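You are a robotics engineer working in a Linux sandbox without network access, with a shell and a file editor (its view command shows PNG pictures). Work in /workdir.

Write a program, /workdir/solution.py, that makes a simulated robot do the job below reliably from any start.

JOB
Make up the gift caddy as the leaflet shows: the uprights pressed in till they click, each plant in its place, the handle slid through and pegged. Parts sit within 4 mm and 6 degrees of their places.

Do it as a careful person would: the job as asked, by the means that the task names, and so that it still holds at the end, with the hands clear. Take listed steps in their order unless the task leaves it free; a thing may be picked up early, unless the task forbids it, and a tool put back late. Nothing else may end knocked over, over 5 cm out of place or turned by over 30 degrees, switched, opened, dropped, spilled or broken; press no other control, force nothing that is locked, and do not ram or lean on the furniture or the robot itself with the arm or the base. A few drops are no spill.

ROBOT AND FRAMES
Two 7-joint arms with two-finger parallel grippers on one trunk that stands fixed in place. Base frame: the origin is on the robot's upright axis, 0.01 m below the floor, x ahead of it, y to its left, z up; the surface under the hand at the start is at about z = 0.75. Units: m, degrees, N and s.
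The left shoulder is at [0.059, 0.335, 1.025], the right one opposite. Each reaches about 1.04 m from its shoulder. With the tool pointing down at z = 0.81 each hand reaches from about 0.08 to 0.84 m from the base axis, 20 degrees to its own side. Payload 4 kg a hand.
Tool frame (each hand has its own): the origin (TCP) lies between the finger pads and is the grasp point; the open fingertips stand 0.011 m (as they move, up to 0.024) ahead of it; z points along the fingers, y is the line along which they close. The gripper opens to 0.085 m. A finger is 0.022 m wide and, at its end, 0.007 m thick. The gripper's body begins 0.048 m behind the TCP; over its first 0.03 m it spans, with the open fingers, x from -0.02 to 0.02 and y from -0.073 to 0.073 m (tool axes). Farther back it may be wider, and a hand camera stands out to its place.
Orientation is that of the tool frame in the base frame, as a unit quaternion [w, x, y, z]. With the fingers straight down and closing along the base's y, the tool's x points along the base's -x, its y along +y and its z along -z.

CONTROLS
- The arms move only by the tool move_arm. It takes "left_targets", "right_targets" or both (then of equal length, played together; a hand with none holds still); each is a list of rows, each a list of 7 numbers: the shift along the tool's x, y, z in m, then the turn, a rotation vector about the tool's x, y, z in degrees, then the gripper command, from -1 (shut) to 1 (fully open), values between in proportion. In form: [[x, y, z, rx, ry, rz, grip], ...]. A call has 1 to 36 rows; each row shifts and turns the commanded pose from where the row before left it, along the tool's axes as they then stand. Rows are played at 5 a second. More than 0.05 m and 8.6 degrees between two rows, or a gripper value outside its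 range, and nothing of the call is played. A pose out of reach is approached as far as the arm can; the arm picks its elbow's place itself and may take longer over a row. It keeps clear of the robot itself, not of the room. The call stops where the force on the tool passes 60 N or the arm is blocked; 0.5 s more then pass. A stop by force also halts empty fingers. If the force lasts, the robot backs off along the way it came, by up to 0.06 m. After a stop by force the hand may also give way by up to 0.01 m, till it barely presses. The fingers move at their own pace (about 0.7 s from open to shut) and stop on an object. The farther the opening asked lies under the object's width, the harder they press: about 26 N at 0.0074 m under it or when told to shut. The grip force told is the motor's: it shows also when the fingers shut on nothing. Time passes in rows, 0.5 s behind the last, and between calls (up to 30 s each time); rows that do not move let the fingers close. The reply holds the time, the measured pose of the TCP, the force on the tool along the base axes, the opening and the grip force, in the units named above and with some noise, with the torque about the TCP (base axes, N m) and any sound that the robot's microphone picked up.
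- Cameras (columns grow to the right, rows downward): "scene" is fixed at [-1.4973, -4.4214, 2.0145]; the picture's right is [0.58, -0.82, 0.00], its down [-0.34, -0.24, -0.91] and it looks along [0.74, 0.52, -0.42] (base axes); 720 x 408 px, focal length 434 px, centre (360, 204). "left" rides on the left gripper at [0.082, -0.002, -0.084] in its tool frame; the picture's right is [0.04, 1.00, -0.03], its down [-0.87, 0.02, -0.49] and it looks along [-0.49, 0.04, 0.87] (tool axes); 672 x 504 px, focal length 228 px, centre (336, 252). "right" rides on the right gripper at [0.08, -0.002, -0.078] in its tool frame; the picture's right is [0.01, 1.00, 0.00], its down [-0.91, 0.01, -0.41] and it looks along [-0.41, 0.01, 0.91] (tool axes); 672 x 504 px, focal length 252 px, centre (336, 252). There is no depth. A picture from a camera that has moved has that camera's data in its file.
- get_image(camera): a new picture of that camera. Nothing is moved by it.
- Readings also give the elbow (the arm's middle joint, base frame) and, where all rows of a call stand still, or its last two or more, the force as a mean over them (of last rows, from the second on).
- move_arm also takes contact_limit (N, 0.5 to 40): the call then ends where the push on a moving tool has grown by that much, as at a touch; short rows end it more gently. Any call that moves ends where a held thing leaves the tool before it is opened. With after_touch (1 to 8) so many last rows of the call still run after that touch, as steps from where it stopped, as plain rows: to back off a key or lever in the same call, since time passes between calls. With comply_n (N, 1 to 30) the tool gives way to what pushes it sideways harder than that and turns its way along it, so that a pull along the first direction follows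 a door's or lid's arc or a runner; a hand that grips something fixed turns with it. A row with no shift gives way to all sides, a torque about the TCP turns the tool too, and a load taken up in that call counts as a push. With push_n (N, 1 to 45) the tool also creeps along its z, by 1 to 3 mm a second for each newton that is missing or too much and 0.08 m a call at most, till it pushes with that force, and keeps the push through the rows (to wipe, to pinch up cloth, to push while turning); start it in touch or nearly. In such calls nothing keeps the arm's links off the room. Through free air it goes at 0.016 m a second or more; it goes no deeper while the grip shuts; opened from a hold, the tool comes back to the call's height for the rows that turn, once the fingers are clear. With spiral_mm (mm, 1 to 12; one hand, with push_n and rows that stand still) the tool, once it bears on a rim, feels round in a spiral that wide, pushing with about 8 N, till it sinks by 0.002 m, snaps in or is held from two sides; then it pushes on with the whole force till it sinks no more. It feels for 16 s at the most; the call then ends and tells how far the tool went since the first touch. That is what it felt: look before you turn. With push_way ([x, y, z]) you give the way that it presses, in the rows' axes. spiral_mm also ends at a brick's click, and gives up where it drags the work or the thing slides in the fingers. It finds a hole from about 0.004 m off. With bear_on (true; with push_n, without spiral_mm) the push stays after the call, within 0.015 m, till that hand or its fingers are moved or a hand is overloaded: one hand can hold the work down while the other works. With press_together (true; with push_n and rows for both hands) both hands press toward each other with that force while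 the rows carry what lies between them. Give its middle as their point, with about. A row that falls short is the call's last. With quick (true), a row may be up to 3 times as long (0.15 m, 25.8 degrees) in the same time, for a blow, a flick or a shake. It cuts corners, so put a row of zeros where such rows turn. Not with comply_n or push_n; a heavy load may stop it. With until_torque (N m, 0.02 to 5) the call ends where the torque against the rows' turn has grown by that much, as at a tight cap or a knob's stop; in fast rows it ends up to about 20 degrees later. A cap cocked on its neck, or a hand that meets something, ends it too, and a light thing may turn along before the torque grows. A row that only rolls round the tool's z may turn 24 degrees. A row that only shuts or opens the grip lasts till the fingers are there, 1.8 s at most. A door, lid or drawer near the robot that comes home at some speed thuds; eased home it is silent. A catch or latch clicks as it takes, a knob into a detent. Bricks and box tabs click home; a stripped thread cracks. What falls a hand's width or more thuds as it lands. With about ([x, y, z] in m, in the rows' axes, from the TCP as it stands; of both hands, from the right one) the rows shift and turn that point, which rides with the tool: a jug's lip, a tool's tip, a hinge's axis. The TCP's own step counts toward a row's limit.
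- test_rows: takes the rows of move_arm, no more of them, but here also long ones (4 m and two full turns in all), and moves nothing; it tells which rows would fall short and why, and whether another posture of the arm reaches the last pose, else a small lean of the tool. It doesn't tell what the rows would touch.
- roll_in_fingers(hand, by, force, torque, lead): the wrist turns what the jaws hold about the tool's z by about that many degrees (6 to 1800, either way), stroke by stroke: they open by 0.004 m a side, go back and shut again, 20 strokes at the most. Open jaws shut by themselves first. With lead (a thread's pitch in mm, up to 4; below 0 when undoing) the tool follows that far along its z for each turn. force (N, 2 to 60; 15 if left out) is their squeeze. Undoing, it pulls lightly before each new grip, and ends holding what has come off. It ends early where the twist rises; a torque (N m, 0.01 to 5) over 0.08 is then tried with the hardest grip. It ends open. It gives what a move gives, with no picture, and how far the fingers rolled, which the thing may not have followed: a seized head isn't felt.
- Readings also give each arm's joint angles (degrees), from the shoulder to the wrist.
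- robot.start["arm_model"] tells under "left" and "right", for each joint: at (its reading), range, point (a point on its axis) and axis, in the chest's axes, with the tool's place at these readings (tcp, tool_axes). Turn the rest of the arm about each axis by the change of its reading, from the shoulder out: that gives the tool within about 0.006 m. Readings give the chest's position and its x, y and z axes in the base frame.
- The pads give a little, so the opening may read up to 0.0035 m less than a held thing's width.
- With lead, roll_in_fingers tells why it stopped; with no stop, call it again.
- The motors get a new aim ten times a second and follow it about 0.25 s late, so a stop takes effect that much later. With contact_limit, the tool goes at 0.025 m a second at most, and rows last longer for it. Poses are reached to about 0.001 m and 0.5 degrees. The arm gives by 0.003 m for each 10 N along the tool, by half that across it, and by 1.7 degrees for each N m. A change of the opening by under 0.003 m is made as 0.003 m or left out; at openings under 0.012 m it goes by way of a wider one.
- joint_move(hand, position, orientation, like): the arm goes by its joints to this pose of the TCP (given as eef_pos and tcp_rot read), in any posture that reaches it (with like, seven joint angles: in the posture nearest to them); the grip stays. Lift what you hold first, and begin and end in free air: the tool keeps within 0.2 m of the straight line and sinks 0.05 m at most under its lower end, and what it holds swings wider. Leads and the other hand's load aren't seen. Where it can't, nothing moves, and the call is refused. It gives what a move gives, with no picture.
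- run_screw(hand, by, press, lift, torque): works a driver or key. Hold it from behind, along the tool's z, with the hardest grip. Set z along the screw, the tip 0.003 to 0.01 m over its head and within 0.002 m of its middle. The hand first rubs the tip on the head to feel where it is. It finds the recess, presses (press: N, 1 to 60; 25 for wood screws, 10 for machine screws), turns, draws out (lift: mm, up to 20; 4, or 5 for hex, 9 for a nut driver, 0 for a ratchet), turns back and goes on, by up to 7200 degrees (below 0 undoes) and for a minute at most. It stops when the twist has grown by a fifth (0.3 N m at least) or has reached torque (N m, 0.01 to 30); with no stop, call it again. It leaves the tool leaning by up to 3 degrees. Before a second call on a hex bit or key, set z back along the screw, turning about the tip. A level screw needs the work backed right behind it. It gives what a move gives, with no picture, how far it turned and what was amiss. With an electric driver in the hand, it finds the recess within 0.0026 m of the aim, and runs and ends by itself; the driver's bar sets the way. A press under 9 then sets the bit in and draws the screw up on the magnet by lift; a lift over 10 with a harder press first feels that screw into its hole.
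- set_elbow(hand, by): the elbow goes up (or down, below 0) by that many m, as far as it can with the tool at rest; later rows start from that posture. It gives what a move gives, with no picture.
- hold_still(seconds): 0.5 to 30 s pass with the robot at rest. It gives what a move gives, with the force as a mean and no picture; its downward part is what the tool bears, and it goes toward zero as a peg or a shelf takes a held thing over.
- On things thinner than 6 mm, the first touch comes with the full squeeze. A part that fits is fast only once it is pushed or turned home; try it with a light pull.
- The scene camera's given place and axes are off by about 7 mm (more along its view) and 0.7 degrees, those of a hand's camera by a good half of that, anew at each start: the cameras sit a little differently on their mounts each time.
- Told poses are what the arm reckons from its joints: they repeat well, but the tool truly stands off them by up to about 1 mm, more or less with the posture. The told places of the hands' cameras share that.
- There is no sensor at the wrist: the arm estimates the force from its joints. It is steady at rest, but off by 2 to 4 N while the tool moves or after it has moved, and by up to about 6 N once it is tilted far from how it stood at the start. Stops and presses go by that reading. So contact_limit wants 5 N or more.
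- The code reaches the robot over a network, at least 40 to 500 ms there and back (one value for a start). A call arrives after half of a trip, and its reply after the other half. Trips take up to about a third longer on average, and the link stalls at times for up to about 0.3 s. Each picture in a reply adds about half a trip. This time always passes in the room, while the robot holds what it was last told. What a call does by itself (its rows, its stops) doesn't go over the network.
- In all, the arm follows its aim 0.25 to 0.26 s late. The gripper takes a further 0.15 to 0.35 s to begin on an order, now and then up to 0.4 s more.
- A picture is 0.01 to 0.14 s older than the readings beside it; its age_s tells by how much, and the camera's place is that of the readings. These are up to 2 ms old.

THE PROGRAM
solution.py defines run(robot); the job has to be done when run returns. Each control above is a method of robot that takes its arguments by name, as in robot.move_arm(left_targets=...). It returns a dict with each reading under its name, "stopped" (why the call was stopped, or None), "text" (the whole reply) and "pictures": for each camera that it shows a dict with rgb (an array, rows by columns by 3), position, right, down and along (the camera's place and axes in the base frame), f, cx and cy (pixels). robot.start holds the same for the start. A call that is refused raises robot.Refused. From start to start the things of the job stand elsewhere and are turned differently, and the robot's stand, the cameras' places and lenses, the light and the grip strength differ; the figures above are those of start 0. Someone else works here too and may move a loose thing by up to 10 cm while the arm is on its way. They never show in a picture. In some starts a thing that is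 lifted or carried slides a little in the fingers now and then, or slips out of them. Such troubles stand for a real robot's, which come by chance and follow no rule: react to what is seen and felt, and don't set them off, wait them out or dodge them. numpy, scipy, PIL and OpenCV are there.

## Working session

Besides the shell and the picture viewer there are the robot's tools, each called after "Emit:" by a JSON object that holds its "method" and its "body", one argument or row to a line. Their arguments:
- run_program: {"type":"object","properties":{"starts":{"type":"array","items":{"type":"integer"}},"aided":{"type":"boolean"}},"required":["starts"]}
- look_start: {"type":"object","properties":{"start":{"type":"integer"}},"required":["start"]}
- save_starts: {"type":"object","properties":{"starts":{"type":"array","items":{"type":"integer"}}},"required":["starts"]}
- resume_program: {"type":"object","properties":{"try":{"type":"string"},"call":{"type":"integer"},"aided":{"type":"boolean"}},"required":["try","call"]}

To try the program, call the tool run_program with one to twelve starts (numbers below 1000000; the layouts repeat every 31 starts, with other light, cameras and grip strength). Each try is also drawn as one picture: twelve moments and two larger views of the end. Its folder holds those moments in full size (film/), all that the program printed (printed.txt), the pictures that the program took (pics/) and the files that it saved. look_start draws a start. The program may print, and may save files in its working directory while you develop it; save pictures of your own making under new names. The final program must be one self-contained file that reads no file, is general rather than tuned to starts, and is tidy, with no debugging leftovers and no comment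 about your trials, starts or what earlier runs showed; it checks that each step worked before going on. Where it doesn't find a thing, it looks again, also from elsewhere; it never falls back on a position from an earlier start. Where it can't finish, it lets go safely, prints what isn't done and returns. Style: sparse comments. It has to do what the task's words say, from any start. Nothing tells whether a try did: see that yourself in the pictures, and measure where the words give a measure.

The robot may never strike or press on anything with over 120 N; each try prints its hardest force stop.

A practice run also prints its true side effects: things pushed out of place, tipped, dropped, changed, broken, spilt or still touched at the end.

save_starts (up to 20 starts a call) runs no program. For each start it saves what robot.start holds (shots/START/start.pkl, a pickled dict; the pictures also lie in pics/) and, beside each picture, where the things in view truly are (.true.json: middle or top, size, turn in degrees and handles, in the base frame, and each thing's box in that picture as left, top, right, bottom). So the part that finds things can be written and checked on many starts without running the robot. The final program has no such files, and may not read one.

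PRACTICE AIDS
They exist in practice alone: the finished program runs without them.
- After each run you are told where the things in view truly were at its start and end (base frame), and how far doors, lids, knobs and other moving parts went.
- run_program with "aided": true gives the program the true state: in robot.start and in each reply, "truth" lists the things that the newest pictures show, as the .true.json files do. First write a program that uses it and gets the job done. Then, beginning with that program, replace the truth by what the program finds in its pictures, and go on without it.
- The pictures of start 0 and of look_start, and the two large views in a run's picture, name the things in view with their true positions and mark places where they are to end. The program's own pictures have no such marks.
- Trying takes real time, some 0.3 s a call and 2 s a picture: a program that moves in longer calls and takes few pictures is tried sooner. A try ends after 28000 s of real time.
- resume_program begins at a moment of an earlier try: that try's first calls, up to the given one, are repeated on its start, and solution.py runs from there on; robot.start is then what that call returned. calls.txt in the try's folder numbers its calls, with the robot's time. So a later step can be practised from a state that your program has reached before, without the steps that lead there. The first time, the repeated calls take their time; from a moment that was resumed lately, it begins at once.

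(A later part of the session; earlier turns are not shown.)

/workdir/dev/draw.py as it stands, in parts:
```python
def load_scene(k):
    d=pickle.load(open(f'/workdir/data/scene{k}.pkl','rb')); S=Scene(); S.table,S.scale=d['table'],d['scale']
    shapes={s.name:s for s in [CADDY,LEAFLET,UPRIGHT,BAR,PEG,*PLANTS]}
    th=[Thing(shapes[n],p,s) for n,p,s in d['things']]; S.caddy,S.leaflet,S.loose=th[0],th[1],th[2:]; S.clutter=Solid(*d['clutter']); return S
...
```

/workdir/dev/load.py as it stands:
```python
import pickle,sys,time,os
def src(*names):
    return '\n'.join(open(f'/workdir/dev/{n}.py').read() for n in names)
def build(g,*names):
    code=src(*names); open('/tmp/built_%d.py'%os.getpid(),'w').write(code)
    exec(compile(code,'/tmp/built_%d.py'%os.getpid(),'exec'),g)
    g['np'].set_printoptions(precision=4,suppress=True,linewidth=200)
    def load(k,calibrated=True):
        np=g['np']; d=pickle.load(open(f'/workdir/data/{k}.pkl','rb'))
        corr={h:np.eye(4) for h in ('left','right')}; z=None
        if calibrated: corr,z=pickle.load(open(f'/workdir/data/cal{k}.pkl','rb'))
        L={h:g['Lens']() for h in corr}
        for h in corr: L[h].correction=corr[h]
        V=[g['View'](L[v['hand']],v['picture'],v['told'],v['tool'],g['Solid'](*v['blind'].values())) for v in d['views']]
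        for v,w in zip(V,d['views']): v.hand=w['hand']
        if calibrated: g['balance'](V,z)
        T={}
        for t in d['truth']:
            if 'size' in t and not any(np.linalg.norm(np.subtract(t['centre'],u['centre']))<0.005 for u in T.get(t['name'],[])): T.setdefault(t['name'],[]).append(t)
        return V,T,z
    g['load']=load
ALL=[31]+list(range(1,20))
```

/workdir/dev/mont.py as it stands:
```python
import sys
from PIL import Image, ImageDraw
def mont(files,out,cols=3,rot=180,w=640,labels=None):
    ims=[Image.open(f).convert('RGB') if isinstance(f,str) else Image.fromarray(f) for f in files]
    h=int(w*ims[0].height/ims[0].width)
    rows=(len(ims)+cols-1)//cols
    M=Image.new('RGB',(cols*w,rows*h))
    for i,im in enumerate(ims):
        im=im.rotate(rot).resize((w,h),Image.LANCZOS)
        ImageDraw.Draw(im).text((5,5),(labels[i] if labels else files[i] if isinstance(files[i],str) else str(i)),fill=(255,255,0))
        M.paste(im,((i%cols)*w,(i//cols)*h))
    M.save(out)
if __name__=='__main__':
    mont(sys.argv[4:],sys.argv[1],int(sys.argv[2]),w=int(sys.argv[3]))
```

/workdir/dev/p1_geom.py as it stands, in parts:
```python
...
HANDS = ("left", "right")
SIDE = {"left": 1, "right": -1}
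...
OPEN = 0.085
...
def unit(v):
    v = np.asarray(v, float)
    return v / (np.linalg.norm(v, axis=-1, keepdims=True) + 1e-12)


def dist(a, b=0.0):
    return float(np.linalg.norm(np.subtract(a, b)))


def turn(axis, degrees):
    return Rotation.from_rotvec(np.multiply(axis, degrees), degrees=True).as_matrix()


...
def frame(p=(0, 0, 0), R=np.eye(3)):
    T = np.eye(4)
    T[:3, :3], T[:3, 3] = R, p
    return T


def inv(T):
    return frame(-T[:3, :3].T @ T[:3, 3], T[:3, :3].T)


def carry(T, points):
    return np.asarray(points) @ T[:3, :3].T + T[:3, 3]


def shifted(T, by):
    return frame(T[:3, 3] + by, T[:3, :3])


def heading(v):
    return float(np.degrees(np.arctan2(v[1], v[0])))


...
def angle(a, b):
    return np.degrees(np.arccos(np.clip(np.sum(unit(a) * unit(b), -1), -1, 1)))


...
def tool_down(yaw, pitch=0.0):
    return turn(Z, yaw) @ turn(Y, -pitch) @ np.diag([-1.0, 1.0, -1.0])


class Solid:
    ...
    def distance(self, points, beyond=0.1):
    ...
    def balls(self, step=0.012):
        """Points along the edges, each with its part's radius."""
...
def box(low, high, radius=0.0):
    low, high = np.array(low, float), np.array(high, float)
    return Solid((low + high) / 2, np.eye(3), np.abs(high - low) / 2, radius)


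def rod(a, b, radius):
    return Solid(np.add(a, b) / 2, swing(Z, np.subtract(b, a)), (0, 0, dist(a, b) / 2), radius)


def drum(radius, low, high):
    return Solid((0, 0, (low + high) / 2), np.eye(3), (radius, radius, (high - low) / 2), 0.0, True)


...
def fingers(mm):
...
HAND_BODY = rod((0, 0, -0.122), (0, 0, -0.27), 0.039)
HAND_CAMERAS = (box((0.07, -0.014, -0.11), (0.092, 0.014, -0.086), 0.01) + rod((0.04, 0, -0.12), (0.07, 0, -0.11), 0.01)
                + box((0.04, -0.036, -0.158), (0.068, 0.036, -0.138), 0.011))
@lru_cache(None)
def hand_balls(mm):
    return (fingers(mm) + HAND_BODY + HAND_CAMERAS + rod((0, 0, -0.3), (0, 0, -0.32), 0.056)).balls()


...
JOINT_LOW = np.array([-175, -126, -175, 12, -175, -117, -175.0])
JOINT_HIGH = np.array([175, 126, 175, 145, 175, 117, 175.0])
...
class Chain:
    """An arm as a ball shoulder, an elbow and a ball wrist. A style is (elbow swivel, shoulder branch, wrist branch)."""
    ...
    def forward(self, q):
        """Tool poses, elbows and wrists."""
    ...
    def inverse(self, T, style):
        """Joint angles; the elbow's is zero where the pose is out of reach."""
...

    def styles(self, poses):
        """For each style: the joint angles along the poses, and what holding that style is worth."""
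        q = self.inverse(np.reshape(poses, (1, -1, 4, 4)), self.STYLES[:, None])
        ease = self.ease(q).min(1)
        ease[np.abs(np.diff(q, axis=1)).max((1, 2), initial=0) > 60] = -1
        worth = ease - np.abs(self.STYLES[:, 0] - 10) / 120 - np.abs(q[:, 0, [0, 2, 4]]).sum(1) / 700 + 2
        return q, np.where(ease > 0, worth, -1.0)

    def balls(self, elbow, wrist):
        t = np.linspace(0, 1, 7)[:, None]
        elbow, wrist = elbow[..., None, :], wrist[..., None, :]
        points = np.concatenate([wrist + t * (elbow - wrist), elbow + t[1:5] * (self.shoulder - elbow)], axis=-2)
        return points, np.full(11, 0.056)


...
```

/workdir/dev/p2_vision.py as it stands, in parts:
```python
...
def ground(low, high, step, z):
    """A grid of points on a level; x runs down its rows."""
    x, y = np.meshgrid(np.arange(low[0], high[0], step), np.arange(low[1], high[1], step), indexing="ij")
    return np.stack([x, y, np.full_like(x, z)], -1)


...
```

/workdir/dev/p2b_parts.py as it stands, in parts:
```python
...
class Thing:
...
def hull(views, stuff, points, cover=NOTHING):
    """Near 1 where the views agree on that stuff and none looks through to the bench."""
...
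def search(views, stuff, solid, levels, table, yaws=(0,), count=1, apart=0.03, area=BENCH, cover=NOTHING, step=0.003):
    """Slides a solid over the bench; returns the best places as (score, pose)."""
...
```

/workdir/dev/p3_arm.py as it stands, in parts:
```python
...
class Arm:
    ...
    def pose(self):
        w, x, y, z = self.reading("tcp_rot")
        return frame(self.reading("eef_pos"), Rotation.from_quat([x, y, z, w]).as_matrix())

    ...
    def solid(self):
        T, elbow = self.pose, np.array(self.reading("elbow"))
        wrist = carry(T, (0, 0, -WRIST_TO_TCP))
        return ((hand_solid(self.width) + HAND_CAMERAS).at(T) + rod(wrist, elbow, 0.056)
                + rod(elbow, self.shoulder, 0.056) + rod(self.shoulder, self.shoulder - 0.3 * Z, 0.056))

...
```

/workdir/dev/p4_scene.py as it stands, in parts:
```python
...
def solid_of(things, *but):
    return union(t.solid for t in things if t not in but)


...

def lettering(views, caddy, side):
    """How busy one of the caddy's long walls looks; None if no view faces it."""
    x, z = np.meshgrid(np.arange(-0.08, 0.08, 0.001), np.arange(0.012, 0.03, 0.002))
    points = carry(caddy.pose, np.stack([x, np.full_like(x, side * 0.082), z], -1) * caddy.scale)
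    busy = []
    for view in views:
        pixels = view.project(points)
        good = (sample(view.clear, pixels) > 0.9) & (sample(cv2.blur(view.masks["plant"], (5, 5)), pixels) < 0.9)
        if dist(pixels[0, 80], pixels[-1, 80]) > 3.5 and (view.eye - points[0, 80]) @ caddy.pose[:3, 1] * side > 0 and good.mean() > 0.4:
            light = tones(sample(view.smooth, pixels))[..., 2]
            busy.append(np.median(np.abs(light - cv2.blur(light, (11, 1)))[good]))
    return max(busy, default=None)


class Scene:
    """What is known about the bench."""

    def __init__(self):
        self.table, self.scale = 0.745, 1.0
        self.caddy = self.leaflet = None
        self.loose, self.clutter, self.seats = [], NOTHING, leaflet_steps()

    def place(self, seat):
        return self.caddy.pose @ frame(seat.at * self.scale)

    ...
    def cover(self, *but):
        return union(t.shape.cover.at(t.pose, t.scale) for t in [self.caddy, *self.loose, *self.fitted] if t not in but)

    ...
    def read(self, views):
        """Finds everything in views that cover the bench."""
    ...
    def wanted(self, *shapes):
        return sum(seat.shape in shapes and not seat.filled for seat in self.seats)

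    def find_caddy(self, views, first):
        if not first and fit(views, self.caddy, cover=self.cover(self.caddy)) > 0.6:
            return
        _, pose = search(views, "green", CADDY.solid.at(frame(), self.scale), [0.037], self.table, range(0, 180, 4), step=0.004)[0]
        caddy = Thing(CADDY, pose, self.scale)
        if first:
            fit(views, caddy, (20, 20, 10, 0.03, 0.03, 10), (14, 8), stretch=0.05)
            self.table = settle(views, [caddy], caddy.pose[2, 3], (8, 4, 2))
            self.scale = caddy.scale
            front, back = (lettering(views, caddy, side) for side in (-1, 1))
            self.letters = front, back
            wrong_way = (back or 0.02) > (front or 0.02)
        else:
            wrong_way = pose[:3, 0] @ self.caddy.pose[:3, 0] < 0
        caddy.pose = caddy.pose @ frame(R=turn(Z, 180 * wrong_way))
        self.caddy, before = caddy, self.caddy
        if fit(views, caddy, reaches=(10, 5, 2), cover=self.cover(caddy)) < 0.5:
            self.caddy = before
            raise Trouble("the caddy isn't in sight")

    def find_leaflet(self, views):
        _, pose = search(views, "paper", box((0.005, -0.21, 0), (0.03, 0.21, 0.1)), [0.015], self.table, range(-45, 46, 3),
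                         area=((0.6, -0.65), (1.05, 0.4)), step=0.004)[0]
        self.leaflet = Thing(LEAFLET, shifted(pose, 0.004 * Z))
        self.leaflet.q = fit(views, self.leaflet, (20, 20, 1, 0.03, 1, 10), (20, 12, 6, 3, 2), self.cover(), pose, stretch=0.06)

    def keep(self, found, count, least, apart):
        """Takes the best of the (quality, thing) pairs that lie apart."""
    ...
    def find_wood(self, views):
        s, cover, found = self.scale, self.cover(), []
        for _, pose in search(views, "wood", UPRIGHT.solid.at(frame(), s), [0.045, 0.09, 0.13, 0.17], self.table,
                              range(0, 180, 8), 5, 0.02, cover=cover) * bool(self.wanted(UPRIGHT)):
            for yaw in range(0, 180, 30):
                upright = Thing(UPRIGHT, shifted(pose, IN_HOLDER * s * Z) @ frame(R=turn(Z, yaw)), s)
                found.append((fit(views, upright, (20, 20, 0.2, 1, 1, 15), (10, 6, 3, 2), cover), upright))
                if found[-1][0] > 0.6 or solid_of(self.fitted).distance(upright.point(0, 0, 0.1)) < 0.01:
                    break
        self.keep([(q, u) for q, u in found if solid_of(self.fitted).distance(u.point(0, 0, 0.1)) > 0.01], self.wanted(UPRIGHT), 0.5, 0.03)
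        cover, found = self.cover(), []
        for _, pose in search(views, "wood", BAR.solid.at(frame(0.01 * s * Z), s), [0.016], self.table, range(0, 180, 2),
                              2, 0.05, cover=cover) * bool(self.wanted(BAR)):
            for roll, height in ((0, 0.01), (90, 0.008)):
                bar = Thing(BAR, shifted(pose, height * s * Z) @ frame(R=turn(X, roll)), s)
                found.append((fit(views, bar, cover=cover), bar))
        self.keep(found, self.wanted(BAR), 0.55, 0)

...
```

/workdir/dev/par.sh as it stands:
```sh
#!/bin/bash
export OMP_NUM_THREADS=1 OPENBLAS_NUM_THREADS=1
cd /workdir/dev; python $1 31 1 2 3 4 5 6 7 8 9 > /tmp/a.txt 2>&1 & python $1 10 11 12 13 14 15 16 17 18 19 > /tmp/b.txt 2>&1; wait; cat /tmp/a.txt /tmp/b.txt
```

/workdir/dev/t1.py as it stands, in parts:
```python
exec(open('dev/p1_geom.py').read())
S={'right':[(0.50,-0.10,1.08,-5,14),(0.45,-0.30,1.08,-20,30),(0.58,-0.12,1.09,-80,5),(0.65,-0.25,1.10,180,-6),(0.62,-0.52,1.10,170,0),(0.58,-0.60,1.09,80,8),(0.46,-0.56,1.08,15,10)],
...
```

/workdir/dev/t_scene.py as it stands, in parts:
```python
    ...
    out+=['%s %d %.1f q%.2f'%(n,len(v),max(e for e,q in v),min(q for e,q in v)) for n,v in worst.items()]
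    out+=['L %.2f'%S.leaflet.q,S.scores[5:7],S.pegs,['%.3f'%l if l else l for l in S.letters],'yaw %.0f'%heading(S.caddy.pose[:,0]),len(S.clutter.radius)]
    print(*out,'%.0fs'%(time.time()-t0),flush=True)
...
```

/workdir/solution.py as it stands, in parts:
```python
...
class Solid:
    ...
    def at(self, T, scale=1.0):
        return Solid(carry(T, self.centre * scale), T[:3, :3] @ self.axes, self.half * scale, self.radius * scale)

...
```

View /tmp/m.png

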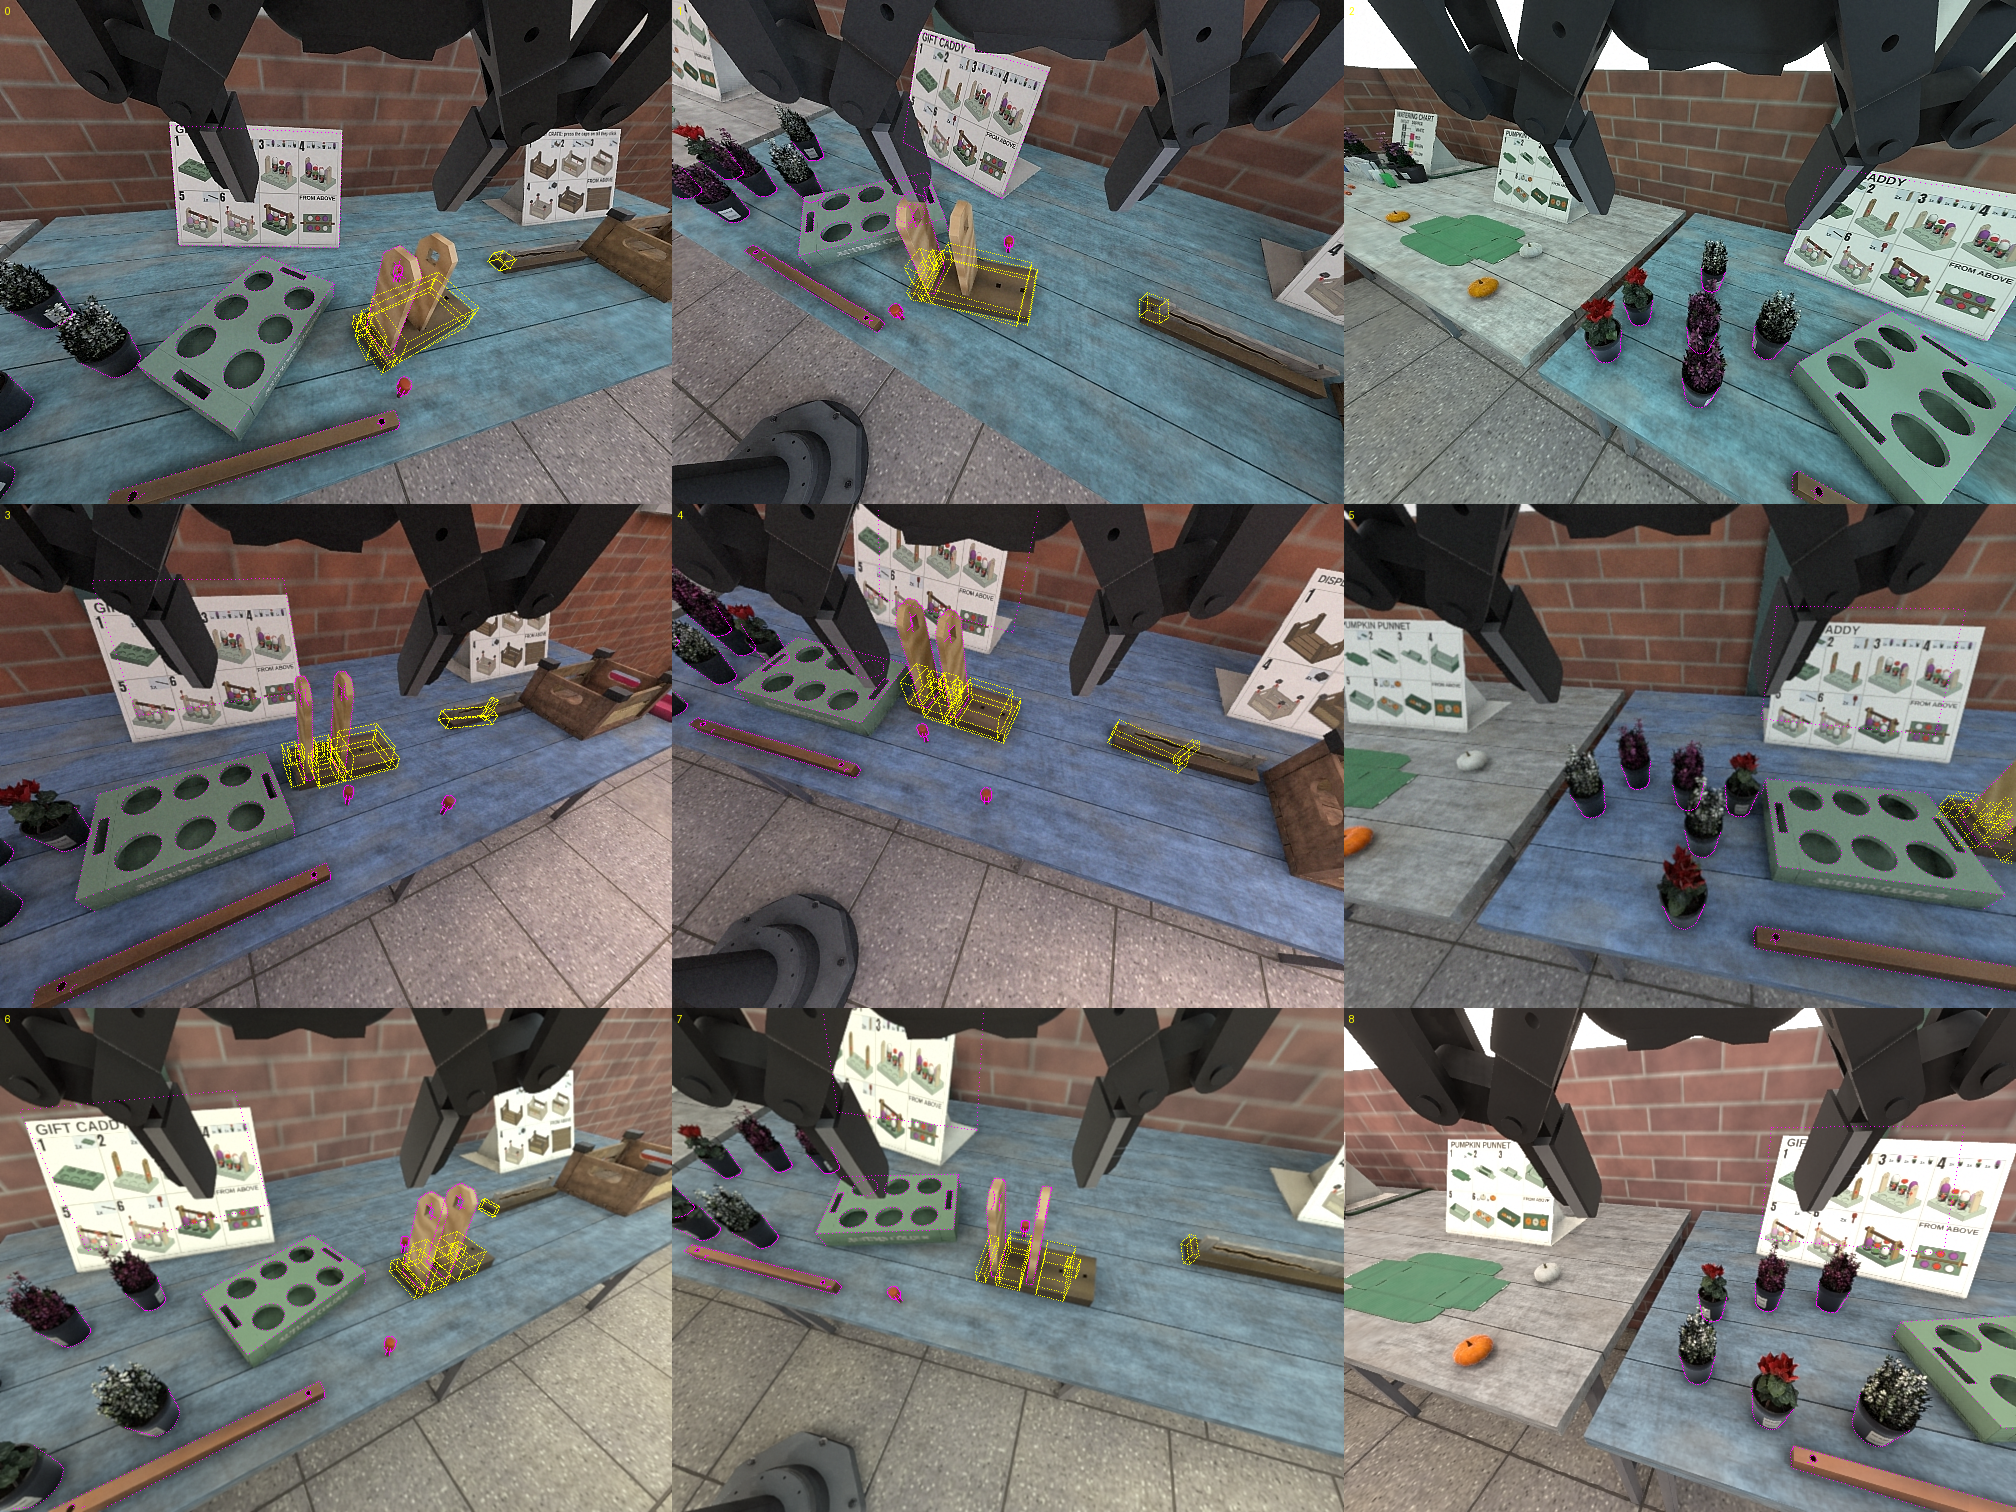

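View /tmp/w.png

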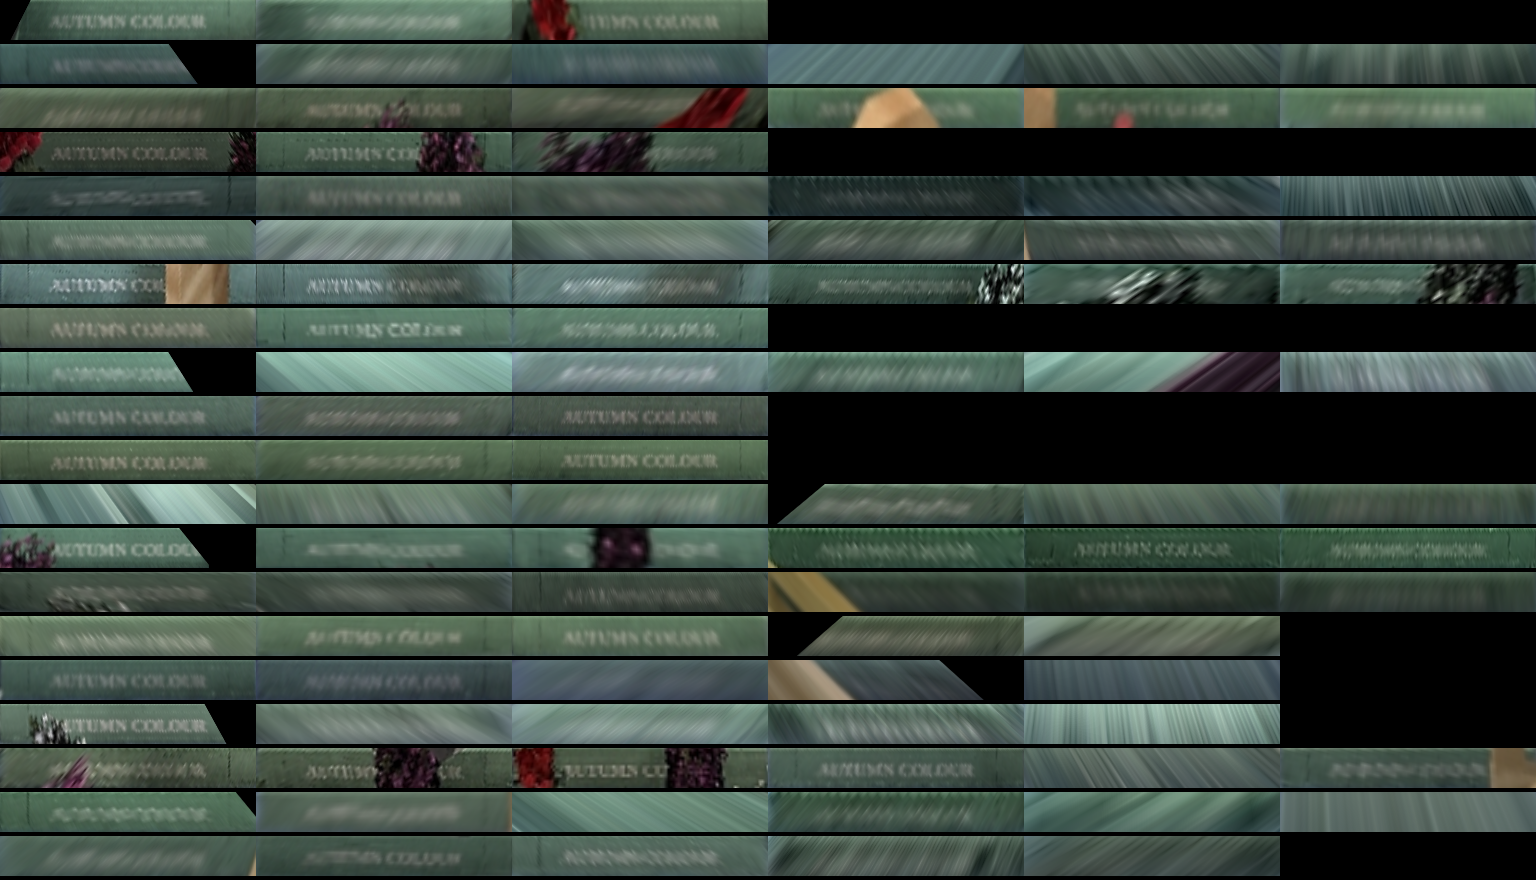

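```bash
cd /workdir/dev && python - <<'E'
s=open('p4_scene.py').read()
a=s.index('def lettering'); b=s.index('class Scene:'); s=s[:a]+s[b:]
s=s.replace('''            front, back = (lettering(views, caddy, side) for side in (-1, 1))
            self.letters = front, back
            wrong_way = (back or 0.02) > (front or 0.02)
''','''            wrong_way = pose[0, 1] < 0
''')
s=s.replace('''        self.leaflet = Thing(LEAFLET, shifted(pose, 0.004 * Z))
        self.leaflet.q = fit(views, self.leaflet, (20, 20, 1, 0.03, 1, 10), (20, 12, 6, 3, 2), self.cover(), pose, stretch=0.06)
''','''        tries = [Thing(LEAFLET, pose @ frame((-back, 0, 0.004))) for back in (0, 0.03, 0.06, 0.09)]
        self.leaflet = max(tries, key=lambda t: fit(views, t, (20, 20, 1, 0.03, 1, 10), (20, 12, 6, 3, 2), self.cover(), t.pose, 0.06))
        self.leaflet.q = fit(views, self.leaflet, reaches=(2,))
''')
open('p4_scene.py','w').write(s)
s=open('t_scene.py').read()
s=s.replace("S.pegs,['%.3f'%l if l else l for l in S.letters],","")
open('t_scene.py','w').write(s)
E
cat > /tmp/t.py <<'E'
import sys; sys.path.insert(0,'/workdir/dev')
from load import *
from mont import mont
build(globals(),'p1_geom','p2_vision','p2b_parts','p3_arm','p4_scene','draw')
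ims=[]
for k in (6,2,10,9):
    V,T,z=load(k); S=load_scene(k); s=S.scale; S.loose=[]
    print([(t['centre'],t['yaw']) for t in T['handle upright']])
    for sc,P in search(V,'wood',UPRIGHT.solid.at(frame(),s),[0.045,0.09,0.13,0.17],z,range(0,180,8),5,.02): print('  %.2f'%sc,P[:2,3],'%.0f'%heading(P[:,0]))
    c=np.mean([t['centre'] for t in T['handle upright']],0)
    ims.append(np.concatenate([hull(V,'wood',ground(c[:2]-.1,c[:2]+.0999,.002,z+h)) for h in (.045,.09,.13,.17,.18)],1))
cv2.imwrite('/tmp/m.png',cv2.resize(np.concatenate(ims),None,fx=2,fy=2)*255)
E
python /tmp/t.py
```

```text
[([0.552, -0.388, 0.835], 100.0), ([0.564, -0.456, 0.835], 100.0)]
  0.43 [ 0.544 -0.376] 136
  0.43 [ 0.565 -0.376] 40
  0.41 [ 0.532 -0.4  ] 176
  0.38 [ 0.553 -0.394] 104
  0.37 [ 0.586 -0.439] 168
[([0.522, -0.445, 0.831], 90.0), ([0.522, -0.512, 0.831], 90.0)]
  0.47 [ 0.523 -0.439] 80
  0.43 [ 0.52  -0.511] 88
  0.39 [ 0.502 -0.445] 152
  0.31 [ 0.541 -0.448] 32
  0.30 [ 0.547 -0.499] 160
[([0.634, -0.372, 0.851], 88.0), ([0.631, -0.441, 0.851], 88.0)]
  0.43 [ 0.64  -0.361] 64
  0.39 [ 0.619 -0.361] 144
  0.38 [ 0.661 -0.385] 24
  0.38 [ 0.634 -0.442] 96
  0.33 [ 0.628 -0.379] 64
[([0.713, -0.327, 0.835], 89.0), ([0.711, -0.396, 0.835], 89.0)]
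  0.52 [ 0.712 -0.325] 80
  0.44 [ 0.712 -0.391] 80
  0.33 [ 0.691 -0.388] 32
  0.32 [ 0.691 -0.325] 152
  0.31 [ 0.733 -0.325] 32[ WARN:0@10.184] global loadsave.cpp:1063 imwrite_ Unsupported depth image for selected encoder is fallbacked to CV_8U.
```

View /tmp/m.png

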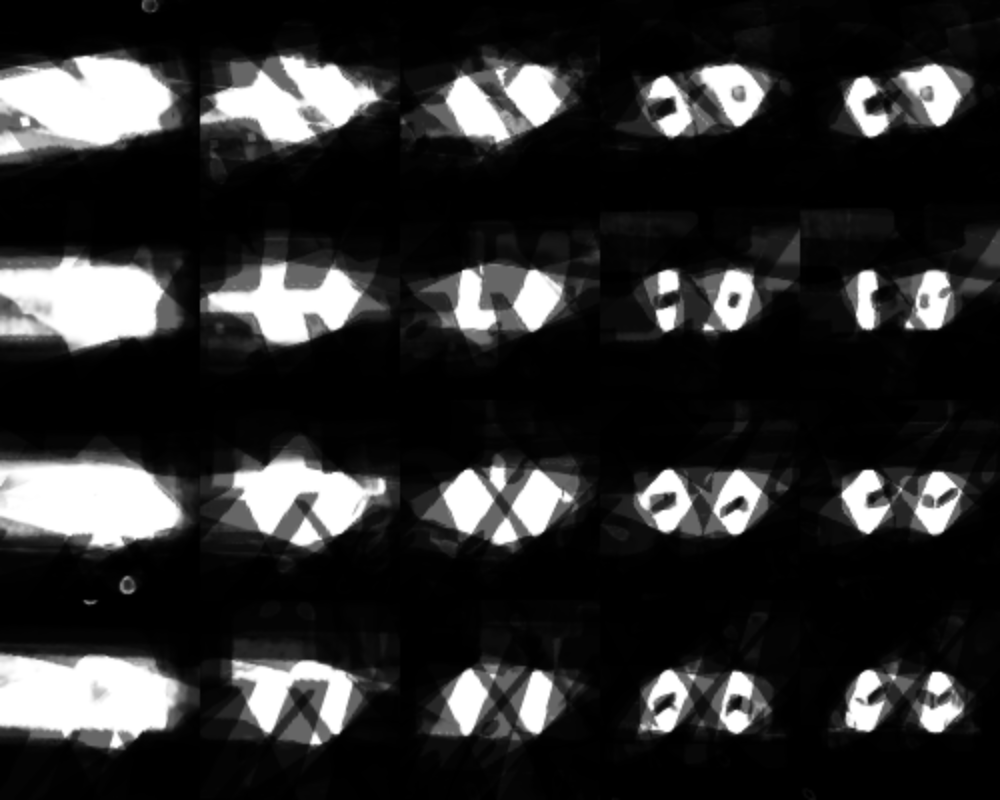

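```bash
cd /workdir/dev && python - <<'E'
s=open('p4_scene.py').read()
a=s.index('        for _, pose in search(views, "wood", UPRIGHT'); b=s.index('        cover, found = self.cover(), []\n        for _, pose in search(views, "wood", BAR')
s=s[:a]+'''        for score, pose in search(views, "wood", drum(0.022, 0, 0.2), [0.135 * s, 0.176 * s], self.table, count=6, apart=0.04):
            if score > 0.15 and solid_of(self.fitted).distance(pose[:3, 3] + 0.14 * Z) > 0.015:
                for yaw in range(0, 180, 20):
                    upright = Thing(UPRIGHT, frame(pose[:3, 3] + IN_HOLDER * s * Z, turn(Z, yaw)), s)
                    found.append((fit(views, upright, (20, 20, 0.2, 1, 1, 15), (10, 6, 3, 2), cover), upright))
        self.ups = sorted(round(float(f[0]), 2) for f in found)[::-1]
        self.keep(found, self.wanted(UPRIGHT), 0.5, 0.03)
'''+s[b:]
open('p4_scene.py','w').write(s)
s=open('t_scene.py').read()
s=s.replace("S.scores[5:7],","S.ups[:8],len(S.ups)//9,").replace(",len(S.clutter.radius)","")
open('t_scene.py','w').write(s)
E
./par.sh t_scene.py | sed 's/plant.*L /L /'
```

```text
31 green 1 0.5 q1.00 wood 3 0.8 q0.69 L 0.92 [0.75, 0.75, 0.75, 0.69, 0.69, 0.69, 0.42, 0.42] 3 yaw -84 23s
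1 green 1 0.4 q1.00 wood 3 0.5 q0.71 L 0.91 [0.73, 0.72, 0.71, 0.71, 0.71, 0.71, 0.71, 0.71] 2 yaw -93 22s
2 green 1 0.5 q1.00 wood 3 2.0 q0.63 L 0.63 [0.69, 0.69, 0.69, 0.69, 0.63, 0.63, 0.63, 0.62] 2 yaw -19 22s
3 green 1 0.4 q1.00 wood 3 1.0 q0.68 L 0.89 [0.8, 0.79, 0.79, 0.79, 0.68, 0.68, 0.67, 0.64] 4 yaw -91 23s
4 green 1 1.1 q1.00 wood 3 2.2 q0.64 L 0.89 [0.69, 0.69, 0.69, 0.64, 0.64, 0.64, 0.57, 0.5] 5 yaw -117 24s
5 green 1 1.0 q1.00 wood 3 1.9 q0.70 L 0.84 [0.75, 0.75, 0.75, 0.7, 0.69, 0.69, 0.48, 0.43] 6 yaw -94 25s
6 green 1 0.7 q1.00 wood 3 1.0 q0.74 L 0.85 [0.77, 0.76, 0.76, 0.74, 0.74, 0.74, 0.69, 0.54] 2 yaw -46 22s
7 green 1 0.2 q1.00 wood 3 1.6 q0.72 L 0.84 [0.82, 0.82, 0.81, 0.72, 0.72, 0.72, 0.46, 0.46] 2 yaw -91 22s
8 green 1 0.5 q1.00 wood 3 0.7 q0.75 L 0.93 [0.79, 0.78, 0.78, 0.78, 0.75, 0.75, 0.74, 0.74] 3 yaw -83 23s
9 green 1 1.4 q1.00 wood 3 1.8 q0.73 L 0.80 [0.79, 0.79, 0.79, 0.78, 0.73, 0.73, 0.73, 0.61] 3 yaw -86 23s
10 green 1 1.6 q1.00 wood 3 2.5 q0.69 L 0.83 [0.78, 0.78, 0.78, 0.69, 0.69, 0.69, 0.47, 0.46] 4 yaw -84 24s
11 green 1 1.6 q1.00 wood 3 1.7 q0.66 L 0.78 [0.71, 0.7, 0.7, 0.69, 0.66, 0.66, 0.66, 0.66] 4 yaw -83 24s
12 green 1 1.3 q1.00 wood 3 1.1 q0.68 L 0.89 [0.78, 0.78, 0.78, 0.68, 0.68, 0.68, 0.65, 0.58] 3 yaw -164 23s
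13 green 1 1.3 q1.00 wood 3 1.3 q0.67 L 0.93 [0.74, 0.73, 0.67, 0.67, 0.66, 0.6, 0.6, 0.41] 3 yaw -113 23s
14 green 1 1.8 q1.00 wood 3 1.9 q0.73 L 0.91 [0.75, 0.75, 0.75, 0.73, 0.73, 0.73, 0.7, 0.43] 3 yaw -72 22s
15 green 1 0.8 q1.00 wood 3 1.5 q0.71 L 0.84 [0.76, 0.75, 0.75, 0.75, 0.71, 0.71, 0.71, 0.53] 3 yaw -102 23s
16 green 1 0.6 q1.00 wood 3 0.6 q0.74 L 0.94 [0.8, 0.8, 0.8, 0.74, 0.74, 0.74, 0.49, 0.45] 2 yaw -102 22s
17 green 1 1.1 q1.00 wood 3 1.0 q0.74 L 0.88 [0.78, 0.78, 0.78, 0.78, 0.74, 0.74, 0.74, 0.74] 3 yaw 3 23s
18 green 1 1.2 q1.00 wood 3 0.7 q0.64 L 0.93 [0.73, 0.73, 0.73, 0.73, 0.64, 0.64, 0.64, 0.64] 2 yaw -78 22s
19 green 1 0.4 q1.00 wood 3 0.5 q0.66 L 0.89 [0.79, 0.79, 0.79, 0.79, 0.78, 0.66, 0.65, 0.45] 6 yaw -65 27s
```

```bash
cd /workdir/dev && python - <<'E'
s=open('p1_geom.py').read()
a=s.index('    def styles(self'); b=s.index('    def balls(self, elbow')
s=s[:a]+'''    def styles(self, ways):
        """For each way (a row of poses) and each style: the joint angles at its start, and what that stance is worth."""
        q = self.inverse(ways[:, None], self.STYLES[:, None])
        ease = self.ease(q).min(2)
        ease[np.abs(np.diff(q, axis=2)).max((2, 3), initial=0) > 60] = -1
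        worth = ease - np.abs(self.STYLES[:, 0] - 10) / 120 - np.abs(q[:, :, 0, [0, 2, 4]]).sum(2) / 700
        return q[:, :, 0], np.where(ease > 0, worth, -np.inf)

'''+s[b:]
s=s.replace('''def shifted(T, by):
    return frame(T[:3, 3] + by, T[:3, :3])
''','''def shifted(T, by):
    return T + np.einsum("...i,j->...ij", np.pad(by, [(0, 0)] * (np.ndim(by) - 1) + [(0, 1)]), (0, 0, 0, 1))
''')
s=s.replace('''def carry(T, points):
    return np.asarray(points) @ T[:3, :3].T + T[:3, 3]
''','''def carry(T, points):
    return np.asarray(points) @ T[:3, :3].T + T[:3, 3]
''')
s=s.replace('''def hand_balls(mm):
    return (fingers(mm) + HAND_BODY + HAND_CAMERAS + rod((0, 0, -0.3), (0, 0, -0.32), 0.056)).balls()
''','''def hand_balls(mm, step=0.012):
    return (fingers(mm) + HAND_BODY + HAND_CAMERAS + rod((0, 0, -0.3), (0, 0, -0.32), 0.056)).balls(step)
''')
open('p1_geom.py','w').write(s)
E
cat > p5_plan.py <<'E'


# ---------------------------------------------------------------- planning

STAND = box((-0.25, -0.45, 0), (0.18, 0.45, 0.76)) + rod((-0.13, 0, 0.7), (-0.13, 0, 1.6), 0.06)
BAR_RUN = BAR_END + SLOT_X + 0.03


def spread(poses, points):
    return np.einsum("nij,kj->nki", poses[:, :3, :3], points) + poses[:, None, :3, 3]


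def room(poses, balls, obstacles):
    """The clearance of balls that ride with the tool, for each pose."""
    return (obstacles.distance(spread(poses, balls[0])) - balls[1]).min(1)


def stances(arm, ways, opening, obstacles, count=100):
    """The best ways (rows of poses that end at the work) as (way's index, style, joints at its start, worth)."""
    q, worth = arm.chain.styles(ways)
    able = np.flatnonzero(worth.max(1) > -np.inf)
    gap = room(ways[able, -1], hand_balls(round(opening * 1000)), obstacles)
    worth[able] += np.where(gap > 0.001, 2 * np.minimum(gap / 0.007, 1) + 0.5 * np.minimum(gap / 0.02, 1), -np.inf)[:, None]
    way, style = np.unravel_index(np.argsort(-worth, axis=None)[:count], worth.shape)
    keep = worth[way, style] > -np.inf
    return way[keep], style[keep], q[way, style][keep], worth[way, style][keep]


def pick_opening(grip, scale):
    return min(grip.width * scale + (0.016 if grip.width > 0.04 else 0.024), OPEN)


def put_opening(grip, scale):
    return grip.width * scale + 0.009


class Plan:
    """How an arm takes a thing to a place. The turns pick among the thing's like sides."""

    def __init__(self, arm, thing, grip, lifts, pick_turn, put_turn, pick_joints, put_joints, worth):
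        self.arm, self.thing, self.grip, self.lifts, self.worth = arm, thing, grip, lifts, worth
        self.pick_turn, self.put_turn, self.pick_joints, self.put_joints = pick_turn, put_turn, pick_joints, put_joints
        self.seat = self.spot = None


def plans(arm, scene, thing, place, seated=True):
    """Yields the best plan for each grip."""
    shape, s, turns = thing.shape, thing.scale, np.array(thing.shape.turns)
    obstacles = scene.obstacles(thing) + STAND
    lifts = {UPRIGHT: (0.11, 0.1), BAR: (0.16, 0.07), PEG: (0.15, 0.06)}.get(shape, (0.15, 0.15))
    lifts = lifts if seated else (lifts[0],) * 2
    for grip in shape.grips:
        picks, puts = thing.pose @ turns @ grip.pose(s), place @ turns @ grip.pose(s)
        if (picks[:, 2, 2] > -0.3).all():
            continue
        ways = np.stack([shifted(picks, lifts[0] * Z), picks], 1)
        a = stances(arm, ways, pick_opening(grip, s), obstacles)
        if not len(a[0]):
            continue
        ways = [shifted(puts, lifts[1] * Z), shifted(puts, 0.002 * Z)]
        if shape is BAR and seated:
            ways = [shifted(puts, -k * BAR_RUN * s * (place @ turns)[:, :3, 0]) for k in (1, 0.66, 0.33)] + ways
        b = stances(arm, np.stack(ways, 1), put_opening(grip, s), obstacles)
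        if not len(b[0]):
            continue
        apart = np.abs(a[2][:, None] - b[2])
        worth = a[3][:, None] + b[3] - apart.max(2) / 400 - apart.sum(2) / 1200 - grip.cost
        worth[(a[1][:, None] - b[1]) % 4 != 0] = -np.inf
        i, j = np.unravel_index(worth.argmax(), worth.shape)
        if worth[i, j] > -np.inf:
            yield Plan(arm, thing, grip, lifts, turns[a[0][i]], turns[b[0][j]], a[2][i], b[2][j], worth[i, j])


def route(chain, start, goal, balls, obstacles, loaded, rng):
    """Postures between which the arm can swing in straight joint moves; the goal is the last."""
    def survey(q):
        T, elbow, wrist = chain.forward(q)
        links, radii = chain.balls(elbow, wrist)
        gap = np.minimum(room(T, balls, obstacles), (obstacles.distance(links) - radii).min(1))
        return T, gap, (spread(T, balls[0])[..., 2] - balls[1]).min(1)

    ends, end_gap, end_low = survey(np.array([start, goal]))
    lean = angle(ends[:, :3, 2], -Z).max() + (25 if loaded else 90)

    def fine(q):
        T, gap, low = survey(q)
        away = np.linalg.norm(T[:, None, :3, 3] - ends[:, :3, 3], axis=-1) + np.abs(q[:, None] - [start, goal]).max(-1) / 500
        need = np.minimum((end_gap - 0.003 + 0.15 * away).min(1), 0.03)
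        return T, (gap > need) & (low > end_low.min() - 0.015) & (angle(T[:, :3, 2], -Z) < lean)

    def passable(a, b):
        T, ok = fine(np.linspace(a, b, int(np.abs(a - b).max() / 4) + 4))
        p, line = T[:, :3, 3] - T[0, :3, 3], unit(T[-1, :3, 3] - T[0, :3, 3])
        bulge = np.linalg.norm(p - np.clip(p @ line, 0, dist(p[-1]))[:, None] * line, axis=1).max()
        return ok.all() and bulge < 0.17 and p[:, 2].min() > min(p[-1, 2], 0) - 0.04

    if passable(start, goal):
        return [goal]
    for scatter in (8, 16, 28):
        t = np.clip(rng.uniform(-0.2, 1.2, (300, 1)), 0, 1)
        nodes = start + t * (goal - start) + rng.normal(size=(300, 7)) * scatter * rng.uniform(0.2, 1, (300, 1))
        nodes = nodes[(chain.ease(nodes) > -0.2) | ((np.abs(nodes[:, [1, 5]]).min(1) < 10) & (nodes > JOINT_LOW + 8).all(1) & (nodes < JOINT_HIGH - 8).all(1))]
        nodes = np.r_[[start, goal], nodes[fine(nodes)[1]][:70]]
        cost = np.linalg.norm(nodes[:, None] - nodes, axis=-1) + 40
        checked = set()
        for _ in range(150):
            length, before = dijkstra(cost, indices=0, return_predecessors=True)
            if np.isinf(length[1]):
                break
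            path = [1]
            while path[0]:
                path.insert(0, before[path[0]])
            bad = next((hop for hop in zip(path, path[1:]) if hop not in checked and (checked.add(hop) or not passable(*nodes[list(hop)]))), None)
            if bad is None:
                return list(nodes[path[1:]])
            cost[bad] = cost[bad[::-1]] = 0
    return None
E
cat > t_plan.py <<'E'
from load import *
build(globals(),'p1_geom','p2_vision','p2b_parts','p3_arm','p4_scene','p5_plan','draw')
cv2.setNumThreads(1)
class A:
    def __init__(s,n): s.name=n; s.chain=Chain(SIDE[n],np.array([.059,.333*SIDE[n],1.025]))
arms=[A(n) for n in HANDS]; rng=np.random.default_rng(0)
def parkq(a):
    q,w=a.chain.styles(frame((0.28,0.72*SIDE[a.name],1.10),tool_down(240*SIDE[a.name]))[None,None]); return q[0,w[0].argmax()]
for k in ([int(a) for a in sys.argv[1:]] or ALL):
    S=load_scene(k); t0=time.time(); out=[str(k)]; Q={a:parkq(a) for a in arms}; tr=0
    while not all(s.filled for s in S.seats):
        step=min(s.step for s in S.seats if not s.filled); best=[]
        for seat in [s for s in S.seats if s.step==step and not s.filled]:
            P=[p for a in arms for th in S.loose if th.shape is seat.shape for p in plans(a,S,th,S.place(seat))]
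            best.append((max(P,key=lambda p:p.worth) if P else None,seat))
        p,seat=min(best,key=lambda b:b[0].worth if b[0] else -9)
        if p is None:
            out.append('NONE:'+seat.shape.name[:3]); S.loose.remove(next(t for t in S.loose if t.shape is seat.shape)); seat.filled=True; continue
        a=p.arm; ob=S.obstacles()+STAND; t1=time.time()
        r1=route(a.chain,Q[a],p.pick_joints,hand_balls(85,.025),ob,False,rng)
        held=p.thing.shape.solid.at(inv(p.grip.pose(S.scale)),S.scale).balls(.025); hb=hand_balls(round(p.grip.width*1000),.025)
        r2=route(a.chain,p.pick_joints,p.put_joints,[np.concatenate(x) for x in zip(held,hb)],S.obstacles(p.thing)+STAND,True,rng); tr+=time.time()-t1
        Q[a]=p.put_joints if seat.shape is not BAR else parkq(a); S.loose.remove(p.thing); seat.filled=True
        out.append('%s%s%+d/%.1f/%s%s'%(seat.shape.name[0]+('w' if p.grip.width==.056 else ''),a.name[0].upper(),p.grip.lean,p.worth,len(r1) if r1 else 'X',len(r2) if r2 else 'X'))
    print(*out,'%.0fs %.0f'%(time.time()-t0,tr),flush=True)
E
./par.sh t_plan.py
```

```text
31 uR+24/5.8/12 uR+12/6.6/11 NONE:whi pL+36/5.8/12 NONE:red wL+24/6.0/12 rR+0/6.3/11 pL+0/6.2/12 hL-12/5.2/12 pL+24/5.1/22 pR-24/5.1/22 6s 1
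1 uR+0/6.4/11 uR+0/6.7/11 wR+36/6.0/12 pR+0/6.7/12 rR+0/6.7/12 wL+24/6.0/12 pR+24/6.2/12 rR+0/5.9/12 hR-12/5.0/22 pR+0/5.4/12 pR+0/5.3/22 6s 2
2 uwR+24/5.7/12 uR+0/6.7/11 pR+24/6.0/12 rR+0/6.7/11 wR+0/6.7/11 pR+50/5.5/22 rR+24/5.1/22 wR-12/5.2/22 hL-24/4.4/1X pR+24/4.2/22 pR+0/5.8/12 9s 4
3 uR+24/5.9/11 uR+12/6.5/11 pR-50/4.0/22 rR+36/4.4/22 wR+36/3.7/22 wL+36/5.7/12 pR+12/6.3/22 rR+0/6.2/12 NONE:han NONE:peg NONE:peg 5s 1
4 uwR-24/5.3/11 uR+0/6.5/11 pL+50/2.6/12 rR+12/6.0/12 wR+24/6.2/12 wL+24/5.9/11 rL-24/6.1/12 pR+36/5.3/12 hR-12/5.2/22 pR+24/3.5/12 pR+0/5.8/12 6s 2
5 uR+0/6.6/11 uR+0/6.8/11 pR-12/6.3/12 rR+0/6.7/12 wR+0/6.7/12 wL+24/5.9/12 rR+0/6.4/12 pL+0/6.4/12 hL-12/5.5/23 pR+0/6.0/22 pR+0/6.1/11 8s 3
6 uR+12/6.3/12 uR+0/6.7/11 rR+24/6.1/12 wR+12/6.4/12 pR-12/6.4/12 wL-50/5.6/22 rL+36/5.7/22 pR-24/5.9/22 hR-12/5.4/22 pR+12/5.1/11 pR+0/5.8/12 6s 2
7 uR+12/6.4/11 uR+24/6.4/11 pR-24/5.4/12 rR+24/5.7/22 wR+24/5.3/22 pR+50/5.2/12 rR+36/5.8/12 wR+24/4.6/22 NONE:han pR+24/3.8/22 pR+12/4.1/22 5s 2
8 uR+0/6.5/11 uR+0/6.8/11 rR+24/6.3/12 wR+0/6.2/13 pR-12/6.4/12 wL+24/6.2/12 rL+12/6.1/12 pL-12/6.0/12 hL-12/5.0/22 pR+0/5.9/22 pR+0/5.8/12 8s 3
9 uR+12/6.3/11 uR+12/6.6/11 pR+36/5.3/12 wR+24/6.1/22 rR+12/6.3/12 wL+24/5.9/12 rL+24/6.2/23 pL-12/3.9/22 hL-12/5.5/22 pR-12/4.7/22 pR+0/6.1/21 7s 3
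10 uR+24/5.9/12 uR+12/6.6/11 pL+50/5.5/12 rR+24/5.0/22 wR+24/5.4/22 wL+36/5.9/22 rL+36/5.8/12 pR+36/5.8/12 hL-24/5.2/22 pR+24/3.8/22 pR+0/5.2/22 7s 4
11 uR+0/6.5/12 uR+0/6.6/11 pR+24/6.0/12 rR+0/6.7/12 wR+0/6.6/12 pR+24/5.8/12 wR+0/5.9/11 rR+12/4.1/12 hL+12/5.4/23 pR+12/5.2/12 pR-12/5.1/12 6s 2
12 uwR-12/5.8/12 uR-12/6.3/11 wR-12/6.5/12 rR+0/6.6/12 pR+0/6.7/11 wL+36/5.9/21 rR-12/6.2/11 pR+12/6.1/11 NONE:han pR+0/5.1/12 pR+0/5.6/12 6s 1
13 uR+0/6.2/11 uR+0/6.6/11 pR+24/6.0/12 rR+0/6.4/22 wR+0/6.7/12 wL+24/6.1/12 rR-12/6.0/12 pR+24/5.1/12 hR-12/4.6/13 pR+0/5.5/11 pR+0/5.4/22 8s 3
14 uR+12/6.3/12 uR+0/6.8/12 pR+24/5.9/11 wR+0/6.0/12 rR+12/6.0/12 rR+36/5.7/12 pR-36/5.5/22 wR-12/5.6/22 hL-24/5.0/12 pR-12/4.5/12 pR+0/4.9/12 5s 2
15 uR+24/6.0/11 uR+12/6.6/11 pL+50/5.5/12 rL+24/5.3/12 wR+24/6.2/12 wL+24/6.1/12 rL+12/6.1/12 pL-12/5.3/12 hR-12/5.2/22 pR+24/4.0/12 pR+12/3.9/12 5s 2
16 uR+12/6.2/11 uR+0/6.8/11 rL+36/6.1/21 pR+12/6.1/12 wR-12/6.4/12 wR-24/6.1/22 rL+12/6.2/22 pL-12/5.3/12 hR-12/5.1/12 pR+12/4.9/12 pR+0/5.5/21 7s 3
17 uwR+24/5.6/11 uR+12/6.4/11 wL-12/6.4/12 rL+12/6.3/11 pR-12/6.4/11 pL+12/5.1/12 rR-12/6.0/12 wR+24/4.6/12 hL+12/4.5/22 pR+24/4.0/12 pR+0/5.3/12 6s 2
18 uR+0/6.4/11 uR+0/6.8/11 rR+12/6.5/12 pR+0/6.6/12 wR+0/6.7/13 pL-12/6.0/12 rR+36/5.6/22 wR-12/6.1/22 hL-12/5.0/12 pR+0/5.4/12 pR+0/5.2/21 7s 2
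19 uR+24/6.1/11 uR+24/6.1/12 wR+36/4.1/12 rR+24/4.5/12 pR+36/4.7/22 wL-50/5.6/12 rL+24/5.7/22 pR+36/5.7/22 hL+12/5.2/22 NONE:peg NONE:peg 6s 3
```

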